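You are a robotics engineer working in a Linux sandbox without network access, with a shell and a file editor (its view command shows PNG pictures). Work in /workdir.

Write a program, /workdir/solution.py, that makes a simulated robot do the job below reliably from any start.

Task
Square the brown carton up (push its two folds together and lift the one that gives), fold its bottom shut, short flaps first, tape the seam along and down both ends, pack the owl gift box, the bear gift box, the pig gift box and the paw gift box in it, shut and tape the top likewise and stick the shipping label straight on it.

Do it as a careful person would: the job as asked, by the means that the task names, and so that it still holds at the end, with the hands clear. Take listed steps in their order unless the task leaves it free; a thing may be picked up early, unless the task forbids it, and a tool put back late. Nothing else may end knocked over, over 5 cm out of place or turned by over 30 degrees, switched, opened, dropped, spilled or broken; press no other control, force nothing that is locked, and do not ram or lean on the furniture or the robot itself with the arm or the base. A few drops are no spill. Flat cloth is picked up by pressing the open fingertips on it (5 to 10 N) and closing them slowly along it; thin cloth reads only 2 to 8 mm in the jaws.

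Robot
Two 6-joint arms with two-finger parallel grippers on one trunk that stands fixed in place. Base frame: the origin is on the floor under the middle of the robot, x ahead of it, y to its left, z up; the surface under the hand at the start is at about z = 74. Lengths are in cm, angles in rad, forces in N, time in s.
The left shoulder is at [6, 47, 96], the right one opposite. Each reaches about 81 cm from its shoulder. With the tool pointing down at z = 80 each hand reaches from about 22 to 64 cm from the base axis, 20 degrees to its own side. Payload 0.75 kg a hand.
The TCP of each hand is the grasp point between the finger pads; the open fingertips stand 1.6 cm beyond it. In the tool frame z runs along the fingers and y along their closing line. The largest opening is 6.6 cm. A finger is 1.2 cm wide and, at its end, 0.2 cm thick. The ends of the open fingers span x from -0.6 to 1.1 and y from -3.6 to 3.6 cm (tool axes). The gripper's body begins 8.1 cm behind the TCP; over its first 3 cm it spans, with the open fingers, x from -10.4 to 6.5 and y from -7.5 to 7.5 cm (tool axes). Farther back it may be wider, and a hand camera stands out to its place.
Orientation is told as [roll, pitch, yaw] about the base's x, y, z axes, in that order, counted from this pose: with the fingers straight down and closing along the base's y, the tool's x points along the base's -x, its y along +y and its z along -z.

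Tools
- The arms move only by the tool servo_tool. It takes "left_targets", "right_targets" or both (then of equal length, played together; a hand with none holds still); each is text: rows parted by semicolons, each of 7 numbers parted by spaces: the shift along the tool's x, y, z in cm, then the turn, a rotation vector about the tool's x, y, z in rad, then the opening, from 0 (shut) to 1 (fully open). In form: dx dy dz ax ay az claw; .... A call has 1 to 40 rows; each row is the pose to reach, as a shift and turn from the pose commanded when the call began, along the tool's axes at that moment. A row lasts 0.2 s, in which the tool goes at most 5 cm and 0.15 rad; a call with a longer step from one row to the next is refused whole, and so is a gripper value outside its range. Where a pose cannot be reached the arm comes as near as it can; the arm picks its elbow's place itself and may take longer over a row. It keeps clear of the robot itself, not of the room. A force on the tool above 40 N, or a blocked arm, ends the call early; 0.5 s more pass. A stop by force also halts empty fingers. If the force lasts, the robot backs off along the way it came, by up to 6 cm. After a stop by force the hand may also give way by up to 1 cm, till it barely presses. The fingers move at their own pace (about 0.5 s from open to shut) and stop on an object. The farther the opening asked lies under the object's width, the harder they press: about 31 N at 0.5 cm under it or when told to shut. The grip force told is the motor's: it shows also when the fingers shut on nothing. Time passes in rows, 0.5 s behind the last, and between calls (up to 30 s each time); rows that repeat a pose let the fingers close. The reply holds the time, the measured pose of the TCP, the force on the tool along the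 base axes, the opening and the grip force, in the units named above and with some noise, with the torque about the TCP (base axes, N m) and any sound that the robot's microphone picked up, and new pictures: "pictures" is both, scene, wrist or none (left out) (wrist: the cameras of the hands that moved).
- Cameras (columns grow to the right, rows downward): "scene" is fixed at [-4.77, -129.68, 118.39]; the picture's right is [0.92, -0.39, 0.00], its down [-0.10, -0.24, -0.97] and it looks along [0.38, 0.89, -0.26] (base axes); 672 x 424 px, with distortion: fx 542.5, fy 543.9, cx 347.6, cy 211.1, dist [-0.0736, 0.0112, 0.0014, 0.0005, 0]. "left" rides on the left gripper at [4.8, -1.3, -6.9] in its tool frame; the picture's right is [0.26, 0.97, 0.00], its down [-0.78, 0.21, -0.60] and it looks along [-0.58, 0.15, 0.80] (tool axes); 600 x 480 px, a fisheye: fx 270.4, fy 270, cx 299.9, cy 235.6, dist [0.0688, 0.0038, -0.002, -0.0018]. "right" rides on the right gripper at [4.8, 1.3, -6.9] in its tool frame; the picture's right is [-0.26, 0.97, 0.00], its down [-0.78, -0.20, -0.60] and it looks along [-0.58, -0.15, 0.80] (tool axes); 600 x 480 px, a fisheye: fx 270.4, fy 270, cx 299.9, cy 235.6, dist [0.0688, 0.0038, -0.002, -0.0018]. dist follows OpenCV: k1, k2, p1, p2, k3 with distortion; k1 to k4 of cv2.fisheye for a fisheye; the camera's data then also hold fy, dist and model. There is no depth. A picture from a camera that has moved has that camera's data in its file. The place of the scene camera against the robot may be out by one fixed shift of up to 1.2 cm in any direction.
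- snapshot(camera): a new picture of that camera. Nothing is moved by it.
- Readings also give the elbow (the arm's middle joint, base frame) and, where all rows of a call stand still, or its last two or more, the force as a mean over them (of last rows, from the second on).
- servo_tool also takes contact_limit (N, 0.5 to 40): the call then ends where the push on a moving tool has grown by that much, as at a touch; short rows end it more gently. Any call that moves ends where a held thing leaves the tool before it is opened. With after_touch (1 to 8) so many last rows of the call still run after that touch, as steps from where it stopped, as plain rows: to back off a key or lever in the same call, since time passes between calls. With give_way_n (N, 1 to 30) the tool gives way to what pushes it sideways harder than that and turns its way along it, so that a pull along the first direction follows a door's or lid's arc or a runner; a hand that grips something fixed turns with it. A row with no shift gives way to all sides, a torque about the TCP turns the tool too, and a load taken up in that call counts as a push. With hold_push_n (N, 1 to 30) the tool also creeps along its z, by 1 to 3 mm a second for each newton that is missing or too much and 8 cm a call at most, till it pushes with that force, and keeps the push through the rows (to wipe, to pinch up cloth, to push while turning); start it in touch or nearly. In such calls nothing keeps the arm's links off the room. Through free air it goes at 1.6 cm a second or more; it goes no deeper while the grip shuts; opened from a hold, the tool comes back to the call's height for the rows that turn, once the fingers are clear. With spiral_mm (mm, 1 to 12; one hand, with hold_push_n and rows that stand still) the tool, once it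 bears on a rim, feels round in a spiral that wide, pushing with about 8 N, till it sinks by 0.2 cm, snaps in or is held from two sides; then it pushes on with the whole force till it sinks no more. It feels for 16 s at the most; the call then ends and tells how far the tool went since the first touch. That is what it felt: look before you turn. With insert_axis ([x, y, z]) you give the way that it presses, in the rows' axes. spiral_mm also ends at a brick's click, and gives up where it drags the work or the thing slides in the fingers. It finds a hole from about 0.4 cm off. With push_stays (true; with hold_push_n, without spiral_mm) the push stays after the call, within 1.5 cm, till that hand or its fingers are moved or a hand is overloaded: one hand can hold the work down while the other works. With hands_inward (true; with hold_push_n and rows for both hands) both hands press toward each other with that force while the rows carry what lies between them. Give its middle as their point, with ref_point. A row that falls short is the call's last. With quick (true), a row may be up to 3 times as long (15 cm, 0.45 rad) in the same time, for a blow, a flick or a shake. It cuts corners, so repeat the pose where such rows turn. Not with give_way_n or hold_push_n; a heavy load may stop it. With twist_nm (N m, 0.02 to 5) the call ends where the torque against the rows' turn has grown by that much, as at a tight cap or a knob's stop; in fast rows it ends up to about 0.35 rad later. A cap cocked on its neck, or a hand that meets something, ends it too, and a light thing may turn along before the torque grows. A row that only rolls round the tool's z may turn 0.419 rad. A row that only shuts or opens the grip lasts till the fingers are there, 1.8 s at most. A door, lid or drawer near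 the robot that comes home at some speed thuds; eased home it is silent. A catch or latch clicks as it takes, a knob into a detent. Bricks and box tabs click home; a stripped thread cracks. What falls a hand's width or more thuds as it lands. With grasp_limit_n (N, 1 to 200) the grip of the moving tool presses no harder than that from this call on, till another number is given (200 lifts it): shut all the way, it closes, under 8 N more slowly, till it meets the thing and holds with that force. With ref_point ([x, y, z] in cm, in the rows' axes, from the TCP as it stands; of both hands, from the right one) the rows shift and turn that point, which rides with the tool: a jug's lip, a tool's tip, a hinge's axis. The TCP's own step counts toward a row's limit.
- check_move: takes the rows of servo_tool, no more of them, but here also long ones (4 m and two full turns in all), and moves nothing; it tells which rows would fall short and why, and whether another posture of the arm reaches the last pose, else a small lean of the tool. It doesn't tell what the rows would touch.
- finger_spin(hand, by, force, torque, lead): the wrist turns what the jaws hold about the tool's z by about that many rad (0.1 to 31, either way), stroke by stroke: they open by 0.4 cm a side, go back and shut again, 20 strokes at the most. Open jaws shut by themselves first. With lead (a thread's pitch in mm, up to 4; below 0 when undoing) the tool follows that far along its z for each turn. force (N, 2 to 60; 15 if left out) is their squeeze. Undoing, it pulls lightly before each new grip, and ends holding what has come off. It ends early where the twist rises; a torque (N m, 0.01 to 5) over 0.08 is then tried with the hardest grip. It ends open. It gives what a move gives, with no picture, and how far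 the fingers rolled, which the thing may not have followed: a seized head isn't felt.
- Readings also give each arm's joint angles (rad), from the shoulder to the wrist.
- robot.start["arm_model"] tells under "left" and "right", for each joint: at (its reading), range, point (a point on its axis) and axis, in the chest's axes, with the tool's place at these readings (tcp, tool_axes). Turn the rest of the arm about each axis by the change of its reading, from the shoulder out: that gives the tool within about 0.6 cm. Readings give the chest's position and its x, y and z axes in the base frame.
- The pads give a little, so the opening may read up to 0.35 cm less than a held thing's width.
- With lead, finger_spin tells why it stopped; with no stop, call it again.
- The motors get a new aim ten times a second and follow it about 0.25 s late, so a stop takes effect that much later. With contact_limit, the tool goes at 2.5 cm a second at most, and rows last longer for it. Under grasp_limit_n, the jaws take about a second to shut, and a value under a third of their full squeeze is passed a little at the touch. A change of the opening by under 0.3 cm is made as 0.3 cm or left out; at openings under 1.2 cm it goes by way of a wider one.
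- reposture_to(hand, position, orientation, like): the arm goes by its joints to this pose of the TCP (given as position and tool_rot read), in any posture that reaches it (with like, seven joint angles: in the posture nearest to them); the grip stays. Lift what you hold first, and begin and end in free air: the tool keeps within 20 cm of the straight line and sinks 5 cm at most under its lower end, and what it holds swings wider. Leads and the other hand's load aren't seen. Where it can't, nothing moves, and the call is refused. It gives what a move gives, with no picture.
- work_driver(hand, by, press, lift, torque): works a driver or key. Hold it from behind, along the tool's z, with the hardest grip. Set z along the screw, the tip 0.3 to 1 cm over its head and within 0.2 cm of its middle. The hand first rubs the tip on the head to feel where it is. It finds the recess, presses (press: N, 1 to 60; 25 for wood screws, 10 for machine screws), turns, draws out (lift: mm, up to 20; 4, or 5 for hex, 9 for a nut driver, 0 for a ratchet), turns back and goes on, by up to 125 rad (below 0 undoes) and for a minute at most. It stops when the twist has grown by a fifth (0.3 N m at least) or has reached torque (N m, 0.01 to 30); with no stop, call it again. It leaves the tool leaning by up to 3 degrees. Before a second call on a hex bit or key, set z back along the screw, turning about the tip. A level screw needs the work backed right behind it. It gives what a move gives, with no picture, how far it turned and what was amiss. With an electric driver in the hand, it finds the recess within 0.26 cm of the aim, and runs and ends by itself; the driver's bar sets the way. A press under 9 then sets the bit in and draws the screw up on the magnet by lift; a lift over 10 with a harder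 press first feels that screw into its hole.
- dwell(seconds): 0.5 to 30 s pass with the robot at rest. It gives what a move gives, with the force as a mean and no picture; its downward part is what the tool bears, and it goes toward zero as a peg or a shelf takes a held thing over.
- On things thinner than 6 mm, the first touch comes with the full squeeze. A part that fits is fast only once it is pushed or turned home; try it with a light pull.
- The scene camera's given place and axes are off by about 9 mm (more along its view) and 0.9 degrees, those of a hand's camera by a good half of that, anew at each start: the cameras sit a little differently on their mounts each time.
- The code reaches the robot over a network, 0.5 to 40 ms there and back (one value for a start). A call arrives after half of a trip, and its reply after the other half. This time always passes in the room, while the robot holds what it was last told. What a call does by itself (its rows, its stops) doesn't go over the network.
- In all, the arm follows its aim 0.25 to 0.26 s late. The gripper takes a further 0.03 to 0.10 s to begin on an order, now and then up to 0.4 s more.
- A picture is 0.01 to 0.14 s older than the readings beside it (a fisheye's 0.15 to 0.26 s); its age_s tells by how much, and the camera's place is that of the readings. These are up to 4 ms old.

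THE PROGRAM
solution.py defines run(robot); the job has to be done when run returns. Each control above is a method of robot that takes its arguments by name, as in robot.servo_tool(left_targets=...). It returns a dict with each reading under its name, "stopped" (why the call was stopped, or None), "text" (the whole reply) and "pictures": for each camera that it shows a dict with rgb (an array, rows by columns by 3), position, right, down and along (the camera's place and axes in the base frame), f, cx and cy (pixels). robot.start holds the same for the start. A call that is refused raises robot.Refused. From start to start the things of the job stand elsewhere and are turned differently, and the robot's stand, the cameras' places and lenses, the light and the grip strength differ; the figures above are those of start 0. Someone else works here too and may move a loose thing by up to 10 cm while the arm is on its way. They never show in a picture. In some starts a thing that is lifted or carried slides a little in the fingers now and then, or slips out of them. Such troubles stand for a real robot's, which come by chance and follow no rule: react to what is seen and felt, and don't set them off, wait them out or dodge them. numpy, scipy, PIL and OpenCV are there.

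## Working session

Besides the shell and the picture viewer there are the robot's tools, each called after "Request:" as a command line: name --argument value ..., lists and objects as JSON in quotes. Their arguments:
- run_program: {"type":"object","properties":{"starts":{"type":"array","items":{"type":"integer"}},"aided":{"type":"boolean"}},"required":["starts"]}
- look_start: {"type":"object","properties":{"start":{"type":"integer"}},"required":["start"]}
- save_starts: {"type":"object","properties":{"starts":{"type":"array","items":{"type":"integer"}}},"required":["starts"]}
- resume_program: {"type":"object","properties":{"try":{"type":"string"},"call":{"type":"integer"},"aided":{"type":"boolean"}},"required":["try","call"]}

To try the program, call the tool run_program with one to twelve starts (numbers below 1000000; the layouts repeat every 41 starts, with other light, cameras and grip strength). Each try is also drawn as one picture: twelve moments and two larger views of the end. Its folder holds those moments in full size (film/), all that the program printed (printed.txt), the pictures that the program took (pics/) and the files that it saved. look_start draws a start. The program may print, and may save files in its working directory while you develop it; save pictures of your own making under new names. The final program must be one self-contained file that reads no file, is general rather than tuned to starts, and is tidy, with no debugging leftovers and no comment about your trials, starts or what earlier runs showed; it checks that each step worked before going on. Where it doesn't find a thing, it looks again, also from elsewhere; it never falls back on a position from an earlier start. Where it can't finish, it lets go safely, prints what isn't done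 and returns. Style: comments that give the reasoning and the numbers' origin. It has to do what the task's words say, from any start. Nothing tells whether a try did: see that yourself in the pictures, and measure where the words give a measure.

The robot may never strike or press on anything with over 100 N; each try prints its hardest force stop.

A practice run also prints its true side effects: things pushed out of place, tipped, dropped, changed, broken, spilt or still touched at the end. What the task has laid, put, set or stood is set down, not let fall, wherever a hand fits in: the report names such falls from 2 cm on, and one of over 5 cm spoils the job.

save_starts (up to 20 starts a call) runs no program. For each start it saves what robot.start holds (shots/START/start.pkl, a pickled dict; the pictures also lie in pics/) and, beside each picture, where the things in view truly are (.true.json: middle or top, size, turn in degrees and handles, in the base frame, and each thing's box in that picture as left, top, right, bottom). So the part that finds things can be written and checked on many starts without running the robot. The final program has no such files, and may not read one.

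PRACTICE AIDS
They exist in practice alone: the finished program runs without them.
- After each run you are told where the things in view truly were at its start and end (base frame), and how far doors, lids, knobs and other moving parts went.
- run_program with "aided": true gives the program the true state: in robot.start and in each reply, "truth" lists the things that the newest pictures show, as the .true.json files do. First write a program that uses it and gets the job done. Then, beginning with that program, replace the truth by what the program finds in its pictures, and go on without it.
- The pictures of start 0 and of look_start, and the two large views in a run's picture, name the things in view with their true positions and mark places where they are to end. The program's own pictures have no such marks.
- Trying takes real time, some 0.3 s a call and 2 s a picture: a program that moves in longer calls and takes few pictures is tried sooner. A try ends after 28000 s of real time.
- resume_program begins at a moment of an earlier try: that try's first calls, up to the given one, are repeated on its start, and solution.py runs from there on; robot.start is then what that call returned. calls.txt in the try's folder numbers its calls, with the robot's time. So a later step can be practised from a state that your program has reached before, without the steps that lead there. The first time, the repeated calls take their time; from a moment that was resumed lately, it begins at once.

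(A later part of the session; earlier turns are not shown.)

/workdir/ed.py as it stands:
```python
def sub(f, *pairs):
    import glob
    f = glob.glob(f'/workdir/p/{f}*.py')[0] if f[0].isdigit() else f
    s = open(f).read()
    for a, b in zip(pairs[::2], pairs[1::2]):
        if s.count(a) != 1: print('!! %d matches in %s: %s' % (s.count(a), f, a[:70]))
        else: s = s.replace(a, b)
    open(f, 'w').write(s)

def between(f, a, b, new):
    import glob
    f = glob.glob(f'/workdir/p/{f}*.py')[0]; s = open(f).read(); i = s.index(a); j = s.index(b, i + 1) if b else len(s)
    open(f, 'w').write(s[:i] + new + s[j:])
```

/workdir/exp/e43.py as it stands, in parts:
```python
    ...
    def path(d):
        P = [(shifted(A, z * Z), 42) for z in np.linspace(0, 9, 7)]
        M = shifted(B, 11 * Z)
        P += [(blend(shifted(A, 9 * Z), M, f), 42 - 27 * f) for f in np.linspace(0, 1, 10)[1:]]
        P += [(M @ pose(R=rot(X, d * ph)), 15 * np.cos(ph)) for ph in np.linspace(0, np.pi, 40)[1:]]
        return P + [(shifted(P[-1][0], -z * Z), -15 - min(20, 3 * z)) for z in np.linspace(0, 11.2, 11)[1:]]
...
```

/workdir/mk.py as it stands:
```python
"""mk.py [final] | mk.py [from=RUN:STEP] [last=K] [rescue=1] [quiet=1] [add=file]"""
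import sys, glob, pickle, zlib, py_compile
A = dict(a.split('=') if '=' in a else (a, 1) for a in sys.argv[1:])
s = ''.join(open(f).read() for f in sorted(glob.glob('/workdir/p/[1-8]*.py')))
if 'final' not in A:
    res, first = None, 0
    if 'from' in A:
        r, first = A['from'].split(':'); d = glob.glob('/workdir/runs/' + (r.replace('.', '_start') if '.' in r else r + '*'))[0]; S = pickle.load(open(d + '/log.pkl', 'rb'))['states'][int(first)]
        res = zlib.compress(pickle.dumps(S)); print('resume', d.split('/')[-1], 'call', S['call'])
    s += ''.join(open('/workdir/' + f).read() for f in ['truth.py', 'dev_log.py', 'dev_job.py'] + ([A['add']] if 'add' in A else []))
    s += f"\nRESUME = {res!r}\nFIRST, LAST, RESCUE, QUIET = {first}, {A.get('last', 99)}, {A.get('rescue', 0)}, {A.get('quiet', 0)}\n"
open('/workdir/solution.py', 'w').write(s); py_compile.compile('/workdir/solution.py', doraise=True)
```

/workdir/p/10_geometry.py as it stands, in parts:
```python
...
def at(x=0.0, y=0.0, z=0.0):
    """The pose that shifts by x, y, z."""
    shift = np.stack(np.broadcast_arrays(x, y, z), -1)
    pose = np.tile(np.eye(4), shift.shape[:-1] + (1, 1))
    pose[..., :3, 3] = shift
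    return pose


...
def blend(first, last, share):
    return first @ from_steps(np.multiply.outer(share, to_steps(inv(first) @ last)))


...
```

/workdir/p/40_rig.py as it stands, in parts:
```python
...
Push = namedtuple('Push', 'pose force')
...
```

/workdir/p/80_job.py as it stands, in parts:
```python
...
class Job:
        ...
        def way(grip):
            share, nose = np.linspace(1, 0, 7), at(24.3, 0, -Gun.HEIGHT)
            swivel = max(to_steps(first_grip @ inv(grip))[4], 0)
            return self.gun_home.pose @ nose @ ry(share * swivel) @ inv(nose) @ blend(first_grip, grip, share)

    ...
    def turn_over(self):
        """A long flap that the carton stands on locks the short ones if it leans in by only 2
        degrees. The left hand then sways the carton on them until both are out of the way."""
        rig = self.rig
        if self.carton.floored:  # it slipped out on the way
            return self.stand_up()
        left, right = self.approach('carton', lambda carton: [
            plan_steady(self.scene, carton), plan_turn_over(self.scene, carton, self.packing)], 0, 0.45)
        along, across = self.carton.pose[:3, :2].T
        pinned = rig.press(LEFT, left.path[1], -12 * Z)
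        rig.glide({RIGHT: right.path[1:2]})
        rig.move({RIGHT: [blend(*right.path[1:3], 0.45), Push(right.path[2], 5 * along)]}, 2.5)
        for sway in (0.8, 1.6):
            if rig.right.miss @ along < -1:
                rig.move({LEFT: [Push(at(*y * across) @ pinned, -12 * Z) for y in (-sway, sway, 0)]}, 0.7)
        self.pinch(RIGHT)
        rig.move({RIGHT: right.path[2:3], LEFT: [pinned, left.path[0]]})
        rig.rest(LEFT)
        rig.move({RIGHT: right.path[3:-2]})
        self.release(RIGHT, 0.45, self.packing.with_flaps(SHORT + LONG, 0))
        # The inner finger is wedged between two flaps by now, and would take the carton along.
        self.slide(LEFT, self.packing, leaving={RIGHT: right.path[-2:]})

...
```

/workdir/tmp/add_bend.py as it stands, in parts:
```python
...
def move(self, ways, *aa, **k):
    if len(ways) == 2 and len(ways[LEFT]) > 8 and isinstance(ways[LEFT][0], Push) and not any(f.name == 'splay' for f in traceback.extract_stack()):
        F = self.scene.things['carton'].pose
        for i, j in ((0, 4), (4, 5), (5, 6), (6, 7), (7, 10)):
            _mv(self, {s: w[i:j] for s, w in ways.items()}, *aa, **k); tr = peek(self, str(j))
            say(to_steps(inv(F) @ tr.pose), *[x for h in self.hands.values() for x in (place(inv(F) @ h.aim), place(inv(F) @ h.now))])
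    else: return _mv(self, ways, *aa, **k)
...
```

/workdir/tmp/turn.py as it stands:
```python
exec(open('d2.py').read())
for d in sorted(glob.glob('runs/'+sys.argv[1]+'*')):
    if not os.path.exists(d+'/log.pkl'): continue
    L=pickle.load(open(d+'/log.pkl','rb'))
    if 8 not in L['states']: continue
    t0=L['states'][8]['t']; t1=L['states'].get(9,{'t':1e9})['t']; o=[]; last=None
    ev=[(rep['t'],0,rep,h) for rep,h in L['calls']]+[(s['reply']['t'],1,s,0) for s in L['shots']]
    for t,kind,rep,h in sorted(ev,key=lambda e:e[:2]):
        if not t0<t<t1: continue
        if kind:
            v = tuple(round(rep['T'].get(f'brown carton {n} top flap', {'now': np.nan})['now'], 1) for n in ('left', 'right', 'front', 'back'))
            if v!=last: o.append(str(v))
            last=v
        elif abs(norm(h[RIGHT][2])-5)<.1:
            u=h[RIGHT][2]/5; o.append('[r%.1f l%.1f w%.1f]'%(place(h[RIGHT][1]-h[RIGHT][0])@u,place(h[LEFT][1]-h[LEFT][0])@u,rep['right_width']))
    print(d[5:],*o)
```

```bash
cd /workdir && export OMP_NUM_THREADS=1 OPENBLAS_NUM_THREADS=1; python3 tmp/turn.py 08 | cut -c1-700; cat d2.py | head -70; sed -n '/^class Carton/,/^def /p' p/30_things.py
```

```text
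081_start5 (0.2, 0.8, 1.9, -0.2) [r0.6 l0.1 w3.0] [r0.6 l0.1 w0.3] (28.5, 0.8, 0.7, -2.0)
083_start12 (-0.0, -0.0, 2.0, -0.5) [r0.4 l0.3 w3.0] [r0.4 l0.3 w0.2] (19.6, -0.0, 1.2, 0.6)
089_start2 (0.0, -0.0, 2.1, -0.6) [r0.8 l0.4 w3.0] [r0.9 l0.4 w0.3] (25.0, -0.0, 0.4, -1.9)
089_start22 (0.0, -0.0, 1.9, -0.2) [r0.5 l0.0 w3.0] [r0.6 l0.1 w0.3] (23.7, -0.0, 0.8, -2.4)
089_start26 (-0.0, 0.0, -0.5, 2.0) [r-2.0 l0.3 w3.0] [r-1.3 l1.1 w3.0] [r-1.1 l1.2 w3.0] [r-0.9 l1.2 w3.0] [r-0.9 l1.2 w0.0] [r-0.9 l1.2 w4.0] [r-0.9 l1.2 w4.0] (-0.0, 1.4, 2.9, 1.6) [r-1.7 l1.0 w3.0] [r-1.3 l1.0 w3.0] [r-0.9 l0.6 w3.0] [r-0.6 l0.8 w3.0] [r-0.1 l0.8 w0.0] [r-0.1 l0.7 w4.0] [r-0.1 l0.7 w4.0] (-0.0, -0.0, -1.8, 1.6) (-0.0, -0.0, -1.8, 1.8) (-0.0, -0.0, -1.7, 1.8) [r-1.9 l0.5 w3.0] [r-1.4 l0.5 w3.0] [r-0.8 l0.4 w3.0] [r-0.6 l0.6 w3.0] [r0.2 l0.6 w0.0] [r0.3 l0.5 w4.0] [r0.3 l0.5 w4.0] (-0.0, -0.4, -1.8, 1.0) [r0.2 l0.2 w3.0] [r0.4 l0.3 w0.2] (-0.0, 13.3, -1.7, 0.9)
089_start6 (-0.5, 0.2, 1.4, 0.4) [r0.5 l0.0 w3.0] [r0.6 l0.2 w0.2] (22.8, 0.1, 0.8, -2.1)
import pickle, glob, json, sys, os, time
from PIL import Image
for _f in sorted(glob.glob('/workdir/p/[1-8]*.py')): exec(compile(open(_f).read(), _f, 'exec'))
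np.set_printoptions(suppress=True, linewidth=200, precision=2)
def rdir(n=None):
    return sorted(glob.glob('/workdir/runs/*'))[-1] if n is None else glob.glob('/workdir/runs/%03d_start%s' % (n if isinstance(n, tuple) else (int(n), '*')))[0]
def picture(f):
    d = json.load(open(f[:-4] + '.json')); d['rgb'] = np.array(Image.open(f).convert('RGB')); return d
def load(f): return View(f[:-4].split('_')[-1], picture(f))
def shot(n):
    T = {}
    for f in glob.glob(f'/workdir/shots/{n}/pics/*.true.json'):
        for t in json.load(open(f))['things']: T[t['name']] = t
    return pickle.load(open(f'/workdir/shots/{n}/start.pkl', 'rb')), T
def sheet(ims, cols=3, w=600, names=None, out='/workdir/tmp/a.png'):
    o = []
    for k, im in enumerate(ims):
        name = str(names[k]) if names else ''
        if isinstance(im, str):
            name = name or os.path.basename(im)[:-4]
            f = im; im = np.array(Image.open(im).convert('RGB'))
            if f.endswith('left.png') or f.endswith('right.png'): im = im[::-1, ::-1]
        if im.ndim == 2: im = np.dstack([np.uint8(np.clip(im * 255., 0, 255))] * 3)
        im = cv2.resize(np.ascontiguousarray(im), (w, int(im.shape[0] * w / im.shape[1])), interpolation=cv2.INTER_AREA if w < im.shape[1] else cv2.INTER_CUBIC)
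        cv2.putText(im, name, (4, 14), 0, 0.45, (255, 255, 0), 1, cv2.LINE_AA)
        o.append(im)
    rows = [o[i:i + cols] for i in range(0, len(o), cols)]
    hs = [max(i.shape[0] for i in r) for r in rows]
    W = np.zeros((sum(hs), w * min(cols, len(o)), 3), np.uint8); y = 0
    for r, h in zip(rows, hs):
        for k, im in enumerate(r): W[y:y + im.shape[0], k * w:(k + 1) * w] = im
        y += h
    Image.fromarray(W).save(out)
exec(open('/workdir/truth.py').read())
def start_views(S):
    arms = np.vstack([Hand(s, S).bulk() for s in SIDES])
    return [View(c, S['pictures'][c], arms) for c in ('left', 'right', 'scene')]
def start_scene(n):
    f = f'/workdir/tmp/scene{n}.pkl'
    S, T = shot(n); sc = Scene()
    for k in (*GIFT_SIZES, 'feeder', 'flat'): sc.things[k.replace('flat', 'carton')] = true_thing(T, k)
    if os.path.exists(f):
        G, sc.edge, sc.bare = pickle.load(open(f, 'rb')); sc.things['gun'] = Gun(G); return S, sc
    V = start_views(S); v = V[2]
    # register the scene camera by the true boxes' pixels, then find the gun by its red parts
    red = np.float32((v.colour[..., 0] > .65) & (v.colour[..., 1] > -.35))
    o = options(x=np.arange(20, 62, .7), y=np.arange(-80, -32, .7), a=np.arange(-30, 46, 3))
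    P = np.vstack([lattice(np.linspace(-5.7, 6, 9), (-.9, .9), (-1.3, 1.5)), Gun.HUB + place(rz(np.arange(0, 360, 15)) @ at(3.3, 0, 2.8))])
    G = (at(o.x, o.y, 76.9) @ rz(o.a))[:, 0]
    s = np.concatenate([v.sample(cv2.GaussianBlur(red, (0, 0), 1.5), v.project(apply(g, P))).mean(1) for g in np.array_split(G, 8)])
    sc.things['gun'] = Gun(G[s.argmax()])
    map_table(sc, V)
    pickle.dump((G[s.argmax()], sc.edge, sc.bare), open(f, 'wb'))
    return S, sc
def draw(sc, extra=(), dots=None, k=2):
    im = np.dstack([np.where(sc.bare > 0, 255, 170)] * 3).astype(np.uint8)
    im[MAP_X[:, None] < np.polyval(sc.edge, MAP_Y)] = (200, 220, 255)
    im = cv2.resize(im[::-1, ::-1].copy(), None, fx=k / 2, fy=k / 2, interpolation=cv2.INTER_NEAREST)
    px = lambda P: np.int32(np.c_[(MAP_Y[-1] - P[:, 1]), (MAP_X[-1] - P[:, 0])] * k)
    if dots is not None:
        for p in px(dots): cv2.circle(im, tuple(map(int, p)), 0, (255, 120, 255))
    for col, bl in [((0, 0, 0), sc.blocks())] + [(c, t.blocks()) for c, t in zip([(255, 0, 0), (0, 160, 0), (0, 0, 255), (200, 120, 0)], extra)]:
        for b in bl: cv2.polylines(im, [cv2.convexHull(px(apply(b.pose, lattice(*[(-h, h) for h in b.half]))))], True, col, 1)
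    return im
def overlay(v, pose, dashes, blocks=(), col=(0, 255, 0), k=1, im=None):
    im = cv2.resize(v.rgb, None, fx=k, fy=k, interpolation=cv2.INTER_CUBIC) if im is None else im
    d = dashes[~hidden(place(pose), dashes.mean(1), blocks)]
    for a, b in (v.project(d, pose) + .5) * k - .5:
        cv2.line(im, tuple(np.int32(16 * a).tolist()), tuple(np.int32(16 * (a + .5 * (b - a))).tolist()), col, 1, cv2.LINE_AA, 4)
    return im
class Carton(Thing):
    """The squared carton. Its frame is in the middle of the rim that is worked on, level with the
    long flaps' creases, with x along the seam and z out of the carton.

    `flaps` are the angles of that rim's flaps, 0 when straight and 90 when shut. `floored` says
    that the other end is shut, `skew` by how much the walls are out of square.
    """
    HALVES = WIDTH, WIDTH, LENGTH, LENGTH

    def __init__(self, pose, flaps=(0, 0, 0, 0), floored=False, skew=0.0):
        super().__init__(pose)
        self.flaps, self.floored, self.skew = vec(*flaps), floored, skew

    @property
    def height(self):
        return WALL + (BOARD / 2 if self.floored else FLAP)

    def standing(self, x, y, azimuth):
        return self.but(pose=at(x, y, TABLE + self.height) @ rz(azimuth))

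    def fallen(self):
        """Standing, or lying on a long wall; with one end shut, also upside down."""
        shut = self.floored or self.flaps.min() > 80
        carton = Carton(None, floored=shut).standing(*self.middle[:2], yaw(self.pose))
        middle = carton.pose @ at(z=WIDTH + BOARD - carton.height)
        facing = 180 * (self.pose[:3, 2] @ middle[:3, 1] > 0)
        lying = [carton.but(pose=middle @ rz(turn) @ rx(90) @ at(z=WALL / 2)) for turn in (facing, facing + 180)]
        return [carton, *lying, Carton(None, [90] * 4).put_at(carton)][:4 if shut else 2]

    def put_at(self, other):
        return self.standing(*place(other.pose)[:2], yaw(other.pose))

    def with_flaps(self, pair, angle):
        flaps = self.flaps.copy()
        flaps[list(pair)] = angle
        return self.but(flaps=flaps)

    @property
    def creases(self):
        """A frame at the middle of each flap's crease: x points inward, z out of the carton.
        The short flaps are creased one board lower, so that the long ones can lie on them."""
        ends = rz(vec(180, 0)) @ at(-LENGTH) @ rz(self.skew) @ at(-BOARD / 2, 0, -BOARD)
        sides = rz(vec(90, -90) + self.skew) @ at(-WIDTH) @ rz(-self.skew) @ at(-BOARD / 2)
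        return np.concatenate([ends, sides])

    @property
    def parts(self):
        """The four flaps, then the four walls."""
        creases, down = self.creases, self.height / 2
        flaps, walls = creases @ ry(self.flaps) @ at(z=FLAP / 2), creases @ at(z=-down)
        return ([Block(p, vec(BOARD / 2, h, FLAP / 2)) for p, h in zip(flaps, self.HALVES)]
                + [Block(p, vec(BOARD / 2, h, down)) for p, h in zip(walls, self.HALVES)])

    def panels(self, step):
        """The rims of the flaps, which are cut 0.25 cm narrow, and of the walls."""
        rims = []
        for crease, angle, half, low in zip(self.creases, self.flaps, self.HALVES, (BOARD, BOARD, 0, 0)):
            down = self.height / 2 - low
            rims += [rectangle(crease @ ry(angle) @ at(z=FLAP / 2) @ ry(-90), FLAP / 2, half - 0.25, step),
                     rectangle(crease @ at(z=-down) @ ry(-90), down, half + BOARD / 2, step)]
        return rims

    @property
    def outline(self):
        return np.concatenate(self.panels(1.0))

    def varied(self, change, frame):
        return super().varied(change, frame).but(skew=self.skew + change[6], flaps=self.flaps + change[7:])

    @property
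    def bulk(self):
        top = FLAP * max(0, cos(self.flaps).max())
        half = vec(LENGTH + BOARD, WIDTH + BOARD, (top + self.height) / 2)
        return moved(at(z=top - half[2]), filling(half, 2.5))


def raised(flat, angle):
```

```bash
cd /workdir && cat > tmp/e.py <<'EOF'
from ed import *
sub('80', """        \"\"\"A long flap that the carton stands on locks the short ones if it leans in by only 2
        degrees. The left hand then sways the carton on them until both are out of the way.\"\"\"""",
"""        \"\"\"A long flap that the carton stands on locks the short ones if it leans in by only 2
        degrees. So the left hand sways the carton on them while the right finger creeps in.\"\"\"""",
"""        rig.move({RIGHT: [blend(*right.path[1:3], 0.45), Push(right.path[2], 5 * along)]}, 2.5)
        for sway in (0.8, 1.6):
            if rig.right.miss @ along < -1:
                rig.move({LEFT: [Push(at(*y * across) @ pinned, -12 * Z) for y in (-sway, sway, 0)]}, 0.7)
""",
"""        rig.move({LEFT: [Push(at(*y * across) @ pinned, -12 * Z) for y in (0, *(-0.6, 0.6) * 6, 0)],
                  RIGHT: [*blend(*right.path[1:3], np.linspace(0.15, 0.7, 13)), Push(right.path[2], 5 * along)]}, 1.3)
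""")
EOF
PYTHONPATH=. python3 tmp/e.py && python3 mk.py from=089.26:8 last=8; cat tmp/dry.txt
```

```text
resume 089_start26 call 432
0l cpu31: 
1l cpu44: 
2lF cpu51: 
3l cpu53: 
```

Request:
resume_program --try "089_start26" --call 432 --aided true

```text
start 26: the program ran to its end; ended at 984 s after 29 calls; force stops 0; side effects: none; picture: runs/094_start26/film.png
truly, at the start (base frame, cm): owl gift box middle [38.1, 4.4, 76.1], turned -123.0 degrees; brown carton inside top [32.0, -28.0, 82.3], turned -90.0 degrees; bear gift box middle [25.8, 10.2, 75.6], turned 73.0 degrees; pig gift box middle [53.4, -15.1, 75.7], turned -13.0 degrees; paw gift box middle [24.7, -1.7, 75.4], turned 66.0 degrees; shipping label middle [48.5, -3.5, 81.5], turned -90.0 degrees; cottage roof middle [46.0, 50.5, 78.3], turned -90.0 degrees; picket fence middle [34.5, 37.5, 75.9], turned -90.0 degrees; brown carton back wall middle [36.5, -44.0, 75.1], turned to 178.0 degrees (shut 90.0, open 0.0); picket fence middle [42.0, 36.0, 75.9], turned -90.0 degrees; brown carton back top flap middle [45.6, -44.0, 75.1], turned to 0.0 degrees (shut 90.0, open 0.0); brown carton right wall middle [36.5, -47.0, 74.5], turned to 2.0 degrees (shut 90.0, open 0.0); brown carton right top flap middle [45.2, -47.0, 74.5], turned to -0.0 degrees (shut 90.0, open 0.0); brown carton back bottom flap middle [27.4, -44.0, 75.1], turned to 0.0 degrees (shut 90.0, open 0.0); brown carton right bottom flap middle [27.8, -47.0, 74.5], turned to -0.0 degrees (shut 90.0, open 0.0); little owl middle [26.5, 36.0, 75.9], turned -90.0 degrees
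truly, at the end (base frame, cm): brown carton middle [37.5, 3.8, 79.2], turned -89.0 degrees; owl gift box middle [46.2, 12.4, 76.1], turned -100.0 degrees; brown carton inside top [29.3, 3.6, 74.8], turned -89.0 degrees; bear gift box middle [48.1, 22.2, 75.6], turned 80.0 degrees; pig gift box middle [57.9, 24.4, 75.7], turned 30.0 degrees; paw gift box middle [34.2, 24.1, 75.4], turned 41.0 degrees; shipping label middle [48.5, -3.5, 81.5], turned -90.0 degrees; brown carton left top flap middle [29.0, 14.5, 88.0], turned to -0.1 degrees (shut 90.0, open 0.0); little owl middle [26.5, 36.0, 75.9], turned -90.0 degrees; picket fence middle [34.5, 37.5, 75.9], turned -90.0 degrees; picket fence middle [42.0, 36.0, 75.9], turned -90.0 degrees; cottage roof middle [46.0, 50.5, 78.3], turned -90.0 degrees; brown carton right top flap middle [29.5, -7.2, 87.9], turned to 9.9 degrees (shut 90.0, open 0.0); brown carton left wall middle [29.0, 14.5, 79.2], turned to 87.6 degrees (shut 90.0, open 0.0); brown carton front top flap middle [37.6, 3.8, 88.4], turned to -1.3 degrees (shut 90.0, open 0.0); brown carton back top flap middle [21.2, 2.8, 88.4], turned to 0.3 degrees (shut 90.0, open 0.0)
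truly, parts that move: brown carton back wall turns from 90 (shut) to 0 (open) degrees: 178 at the start, 45 to 178 on the way, 92.4 at the end; brown carton back top flap turns from 90 (shut) to 0 (open) degrees: 0 at the start, -1.2 to 7.5 on the way, 0.3 at the end; brown carton right wall turns from 90 (shut) to 0 (open) degrees: 2 at the start, 2 to 135 on the way, 87.6 at the end; brown carton right top flap turns from 90 (shut) to 0 (open) degrees: -0 at the start, -0 to 27.5 on the way, 9.9 at the end; brown carton back bottom flap turns from 90 (shut) to 0 (open) degrees: 0 at the start, -47.7 to 90.4 on the way, 90.2 at the end; brown carton right bottom flap turns from 90 (shut) to 0 (open) degrees: -0 at the start, -0 to 152.5 on the way, 90 at the end; brown carton front bottom flap turns from 90 (shut) to 0 (open) degrees: 0 at the start, -31.4 to 90.4 on the way, 90.3 at the end; brown carton left bottom flap turns from 90 (shut) to 0 (open) degrees: 0 at the start, 0 to 152.9 on the way, 90 at the end
Done.
```

```bash
cd /workdir && export OMP_NUM_THREADS=1 OPENBLAS_NUM_THREADS=1; python3 tmp/turn.py 094 | cut -c1-700; cat tmp/dry.txt
```

```text
094_start26 (-0.0, 0.0, -0.5, nan) (-0.0, 0.0, -0.5, nan) (-0.0, 0.0, -0.5, 2.0) [r-2.1 l0.3 w3.0] [r0.2 l0.4 w3.0] [r0.2 l0.5 w0.2] (-0.0, 10.4, -1.2, 0.3)
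0l cpu31: 
1l cpu44: 
2lF cpu51: 
3l cpu53: 
4l cpu37: 
5l cpu53: 
6lF cpu73: 
7l cpu37: 
8l cpu53: 
9l cpu38: 
10l cpu44: 
11rF cpu34: 
12lF cpu45: 
13l cpu36: 
14l cpu34: 
15l cpu47: 
16l cpu54: 
17lF cpu56: 
18lF cpu61: 
19l cpu45: 
20l cpu42: 
21l cpu44: 
22l cpu36: 
23l cpu64: square/l -0.1 other
24l cpu54: 
25l cpu39: 
26rF cpu39: 
27lF cpu63: 
28l cpu53: 
29lF cpu39: 
30l cpu34: 
31l cpu38: 
32l cpu48: 
33l cpu46: 
34lF cpu54: 
35l cpu54: 
```

```bash
cd /workdir && python3 mk.py quiet=1 && cat t.sh o.sh && cat dev_job.py
```

```text
#!/bin/bash
# t.sh RUN: troubles of each try
cd /workdir; for d in runs/$1_*; do echo "--- $d $(grep '== ' $d/out.txt | tail -1)"; grep "TROUBLE\|LET GO\|Error" $d/out.txt | sed 's/; the commanded pose is now the measured one//; s/(the readings are from after the stop)//; s/:[0-9]*//g; s/TROUBLE //' | cut -c1-${2:-140} | head -${3:-7}; done
#!/bin/bash
cd /workdir; cat $(ls -dt runs/* | head -1)/out.txt


# ======== DEV: truth comparison, resume ========
DEV.n = 0
class Proxy:
    def __init__(s, robot): s.robot, s.start, s.Refused = robot, robot.start, robot.Refused
    def __getattr__(s, k):
        def call(**kw):
            r = getattr(s.robot, k)(**kw); DEV.n += 1
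            if k == 'snapshot': note(r)
            return r
        return call
def truth_of(name, guess, age=1.0):
    T = {k: v for k, v in DEV.T.items() if v['t'] > DEV.t - age}
    try: return true_thing(T, 'flat' if isinstance(guess, Flat) else name, guess)
    except Exception as e: say('truth?', repr(e))
def off(th, tr):
    if tr is None: return '(no truth) at', np.r_[place(th.pose), yaw(th.pose)]
    per = 90 if isinstance(th, Gift) and th.half[0] == th.half[1] else th.PERIOD
    r = ['err', np.r_[place(th.pose) - place(tr.pose), wrap(yaw(th.pose) - yaw(tr.pose), per)]]
    if isinstance(th, Carton): r += [np.r_[th.skew - tr.skew, th.flaps - tr.flaps].round().astype(int), 'true', np.r_[place(tr.pose), yaw(tr.pose)], np.r_[tr.skew, tr.flaps].round().astype(int)]
    return r
_view, _tried, _glance, _grip_on, _survey, _approach, _grip, _press = Eyes.view, Eyes.tried, Eyes.glance, Eyes.grip_on, Eyes.survey, Job.reach, Rig.grip, Rig.press
def view(self, camera):
    v = _view(self, camera); v.arms = np.vstack([h.bulk() for h in self.rig.hands.values()]); v.crc = zlib.crc32(np.ascontiguousarray(v.rgb).tobytes()); DEV.views = getattr(DEV, 'views', [])[-5:] + [v]; return v
def tried(self, *a, **k):
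    g = _tried(self, *a, **k); DEV.merits = getattr(DEV, 'merits', []) + [g.merit]; DEV.tried = (getattr(DEV, 'tried', []) + [g.thing])[-len(DEV.merits):]; return g
def record(self, kind, name, cameras, before, after, **more):
    tr = truth_of(name, after)
    DEV.looks.append(dict(kind=kind, name=name, t=DEV.t, before=freeze(before), after=freeze(after), true=freeze(tr), views=[(v.camera, v.crc, v.pose) for v in DEV.views[-len(cameras):]],
        arms=np.vstack([h.bulk() for h in self.rig.hands.values()]), others=[tuple(b) for b in self.scene.blocks(name)], casts=self.casts, **more))
    return tr
def glance(self, name, *cameras, **k):
    before, DEV.merits = self.scene.things[name], []
    ok = _glance(self, name, *cameras, **k); th = self.scene.things[name]
    tr = record(self, 'glance', name, cameras, before, th, or_else=[freeze(x) for x in k.get('or_else', ())])
    bad = tr is not None and (not ok or apart(th.pose, tr.pose)[0] > .7 or isinstance(th, Carton) and np.abs(np.r_[th.flaps - tr.flaps, 3 * (th.skew - tr.skew)]).max() > 11)
    if bad or not ok or not QUIET or isinstance(th, Carton) and (not near(before.pose, th.pose, 1.5, 4) or np.abs(before.flaps - th.flaps).max() > 8):
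        say('#%d' % (len(DEV.looks) - 1), 'BAD' if bad else 'see' if ok else 'MISS', name, ''.join(c[0] for c in cameras), max([m for m, t in zip(DEV.merits, DEV.tried) if t is th] or DEV.merits[:1]), *off(th, tr))
    if bad and RESCUE: self.scene.things[name] = tr; return True
    return ok
def grip_on(self, side, name, thing, *cameras, **k):
    grip = self.rig.hands[side].load.grip; DEV.merits = []; g = _grip_on(self, side, name, thing, *cameras, **k); tip = self.rig.hands[side].now; th = thing.but(pose=tip @ inv(g))
    tr = record(self, 'grip', name, cameras, thing.but(pose=tip @ inv(grip)), th, tip=tip)
    if name == 'gun' or not QUIET or not near(g, grip, .5, 4) or max(DEV.merits) < .7:
        say('#%d grip' % (len(DEV.looks) - 1), name, max(DEV.merits), to_steps(inv(g) @ grip), *(('roller err', place(th.pose @ at(*Gun.ROLLER)) - place(tr.pose @ at(*Gun.ROLLER))) if tr and name == 'gun' else ()))
    return g
def survey(self):
    _survey(self)
    say('faults', *[h.faults for h in self.rig.hands.values()]); say(*[x for k, th in self.scene.things.items() for x in (k, off(th, truth_of(k, th, 999))[1])])
_calibrate = Eyes.calibrate
def calibrate(self):
    DEV.states['cal'] = dict(things={k: freeze(v) for k, v in self.scene.things.items()}, views=[(v.camera, v.crc, v.reading, v.arms) for v in self.views], T=DEV.T, casts=self.casts); _calibrate(self)
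Eyes.calibrate = calibrate
def approach(self, *a, **k):
    plans = _approach(self, *a, **k)
    for p in plans:
        if p.room < (.5 if QUIET else 1): say('  ', tell(p))
    return plans
def grip(self, side, claw, *a):
    w = _grip(self, side, claw, *a)
    if claw == 0 and not QUIET: say('  width', w, 'miss', self.hands[side].miss)
    return w
def press(self, side, pose, *a):
    f = _press(self, side, pose, *a)
    if not QUIET or apart(f, pose)[0] > .6: say('  press', side, place(f) - place(pose))
    return f
Eyes.view, Eyes.tried, Eyes.glance, Eyes.grip_on, Eyes.survey, Job.reach, Rig.grip, Rig.press = view, tried, glance, grip_on, survey, approach, grip, press
def freeze(x): return (type(x).__name__, {k: v for k, v in vars(x).items() if k != 'parts'}) if isinstance(x, Thing) else x
def thaw(x):
    if not isinstance(x, tuple): return x
    if x[0] == 'Gift': return Gift(x[1]['pose'], 2 * x[1]['half'])
    t = object.__new__(globals()[x[0]]); vars(t).update(x[1]); return t
KEPT = ('folding', 'taping', 'packing', 'packer', 'needed')
def save(job):
    return dict(call=DEV.n, t=DEV.t, things={k: freeze(v) for k, v in job.things.items()}, map=(job.scene.edge, job.scene.bare), eyes=(dict(job.eyes.mounts), job.eyes.casts), job={k: freeze(getattr(job, k)) for k in KEPT},
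        hands={s: {k: v for k, v in vars(h).items() if k != 'load'} for s, h in job.rig.hands.items()})
def restore(job, S):
    DEV.n = S['call']; job.things.update({k: thaw(v) for k, v in S['things'].items()}); job.scene.edge, job.scene.bare = S['map']; job.eyes.mounts, job.eyes.casts = S['eyes']
    for k, v in S['job'].items(): setattr(job, k, thaw(v))
    for s, h in job.rig.hands.items(): vars(h).update(S['hands'][s])
_einit = Eyes.__init__
def einit(self, rig):
    if RESUME: self.rig, self.scene, self.views = rig, rig.scene, []
    else: _einit(self, rig)
Eyes.__init__ = einit
_steps = Job.steps
def steps(job):
    if RESUME: restore(job, pickle.loads(zlib.decompress(RESUME)))
    def wrapped(k, title, step):
        def go():
            DEV.states.setdefault(k, save(job)); say('==', k, title)
            try: step()
            except job.troubles as e: say('TROUBLE', e, '<', ' '.join(f'{f.name}:{f.lineno}' for f in traceback.extract_tb(e.__traceback__)[1:-1])); raise
        return title, go
    return [wrapped(k, *s) for k, s in enumerate(_steps(job)) if FIRST <= k <= LAST]
Job.steps = steps
_run = run
def run(robot): dev_run(Proxy(robot), _run)
def watch(cls, name, fmt=lambda self, r, *a, **k: [r]):
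    f = getattr(cls, name)
    def g(self, *a, **k):
        r = f(self, *a, **k); o = fmt(self, r, *a, **k)
        if o is not None: say(' ', name, *o)
        return r
    setattr(cls, name, g)
watch(Job, 'touch_table', lambda self, r, *a: [r] if abs(r) > .4 else None)
def peek(rig, tag='peek'):
    rig.robot.snapshot(camera='scene'); th = rig.scene.things.get('carton'); tr = truth_of('carton', th if isinstance(th, Carton) else lying(th))
    if tr: say('  ', tag, np.r_[place(tr.pose), yaw(tr.pose)], np.r_[tr.skew, tr.flaps].round().astype(int))
    return tr
watch(Rig, 'wait', lambda self, r, s: peek(self, 'held') and None if s > 5 and not QUIET else None)
watch(Eyes, 'sees_tape', lambda self, r, *a: None if r else [r, a])
_let_go = Job.let_go
def let_go(self):
    try: _let_go(self)
    except Exception as e: say('LET GO', repr(e), '<', ' '.join(f'{f.name}:{f.lineno}' for f in traceback.extract_tb(e.__traceback__)[1:-1])); raise
Job.let_go = let_go
```

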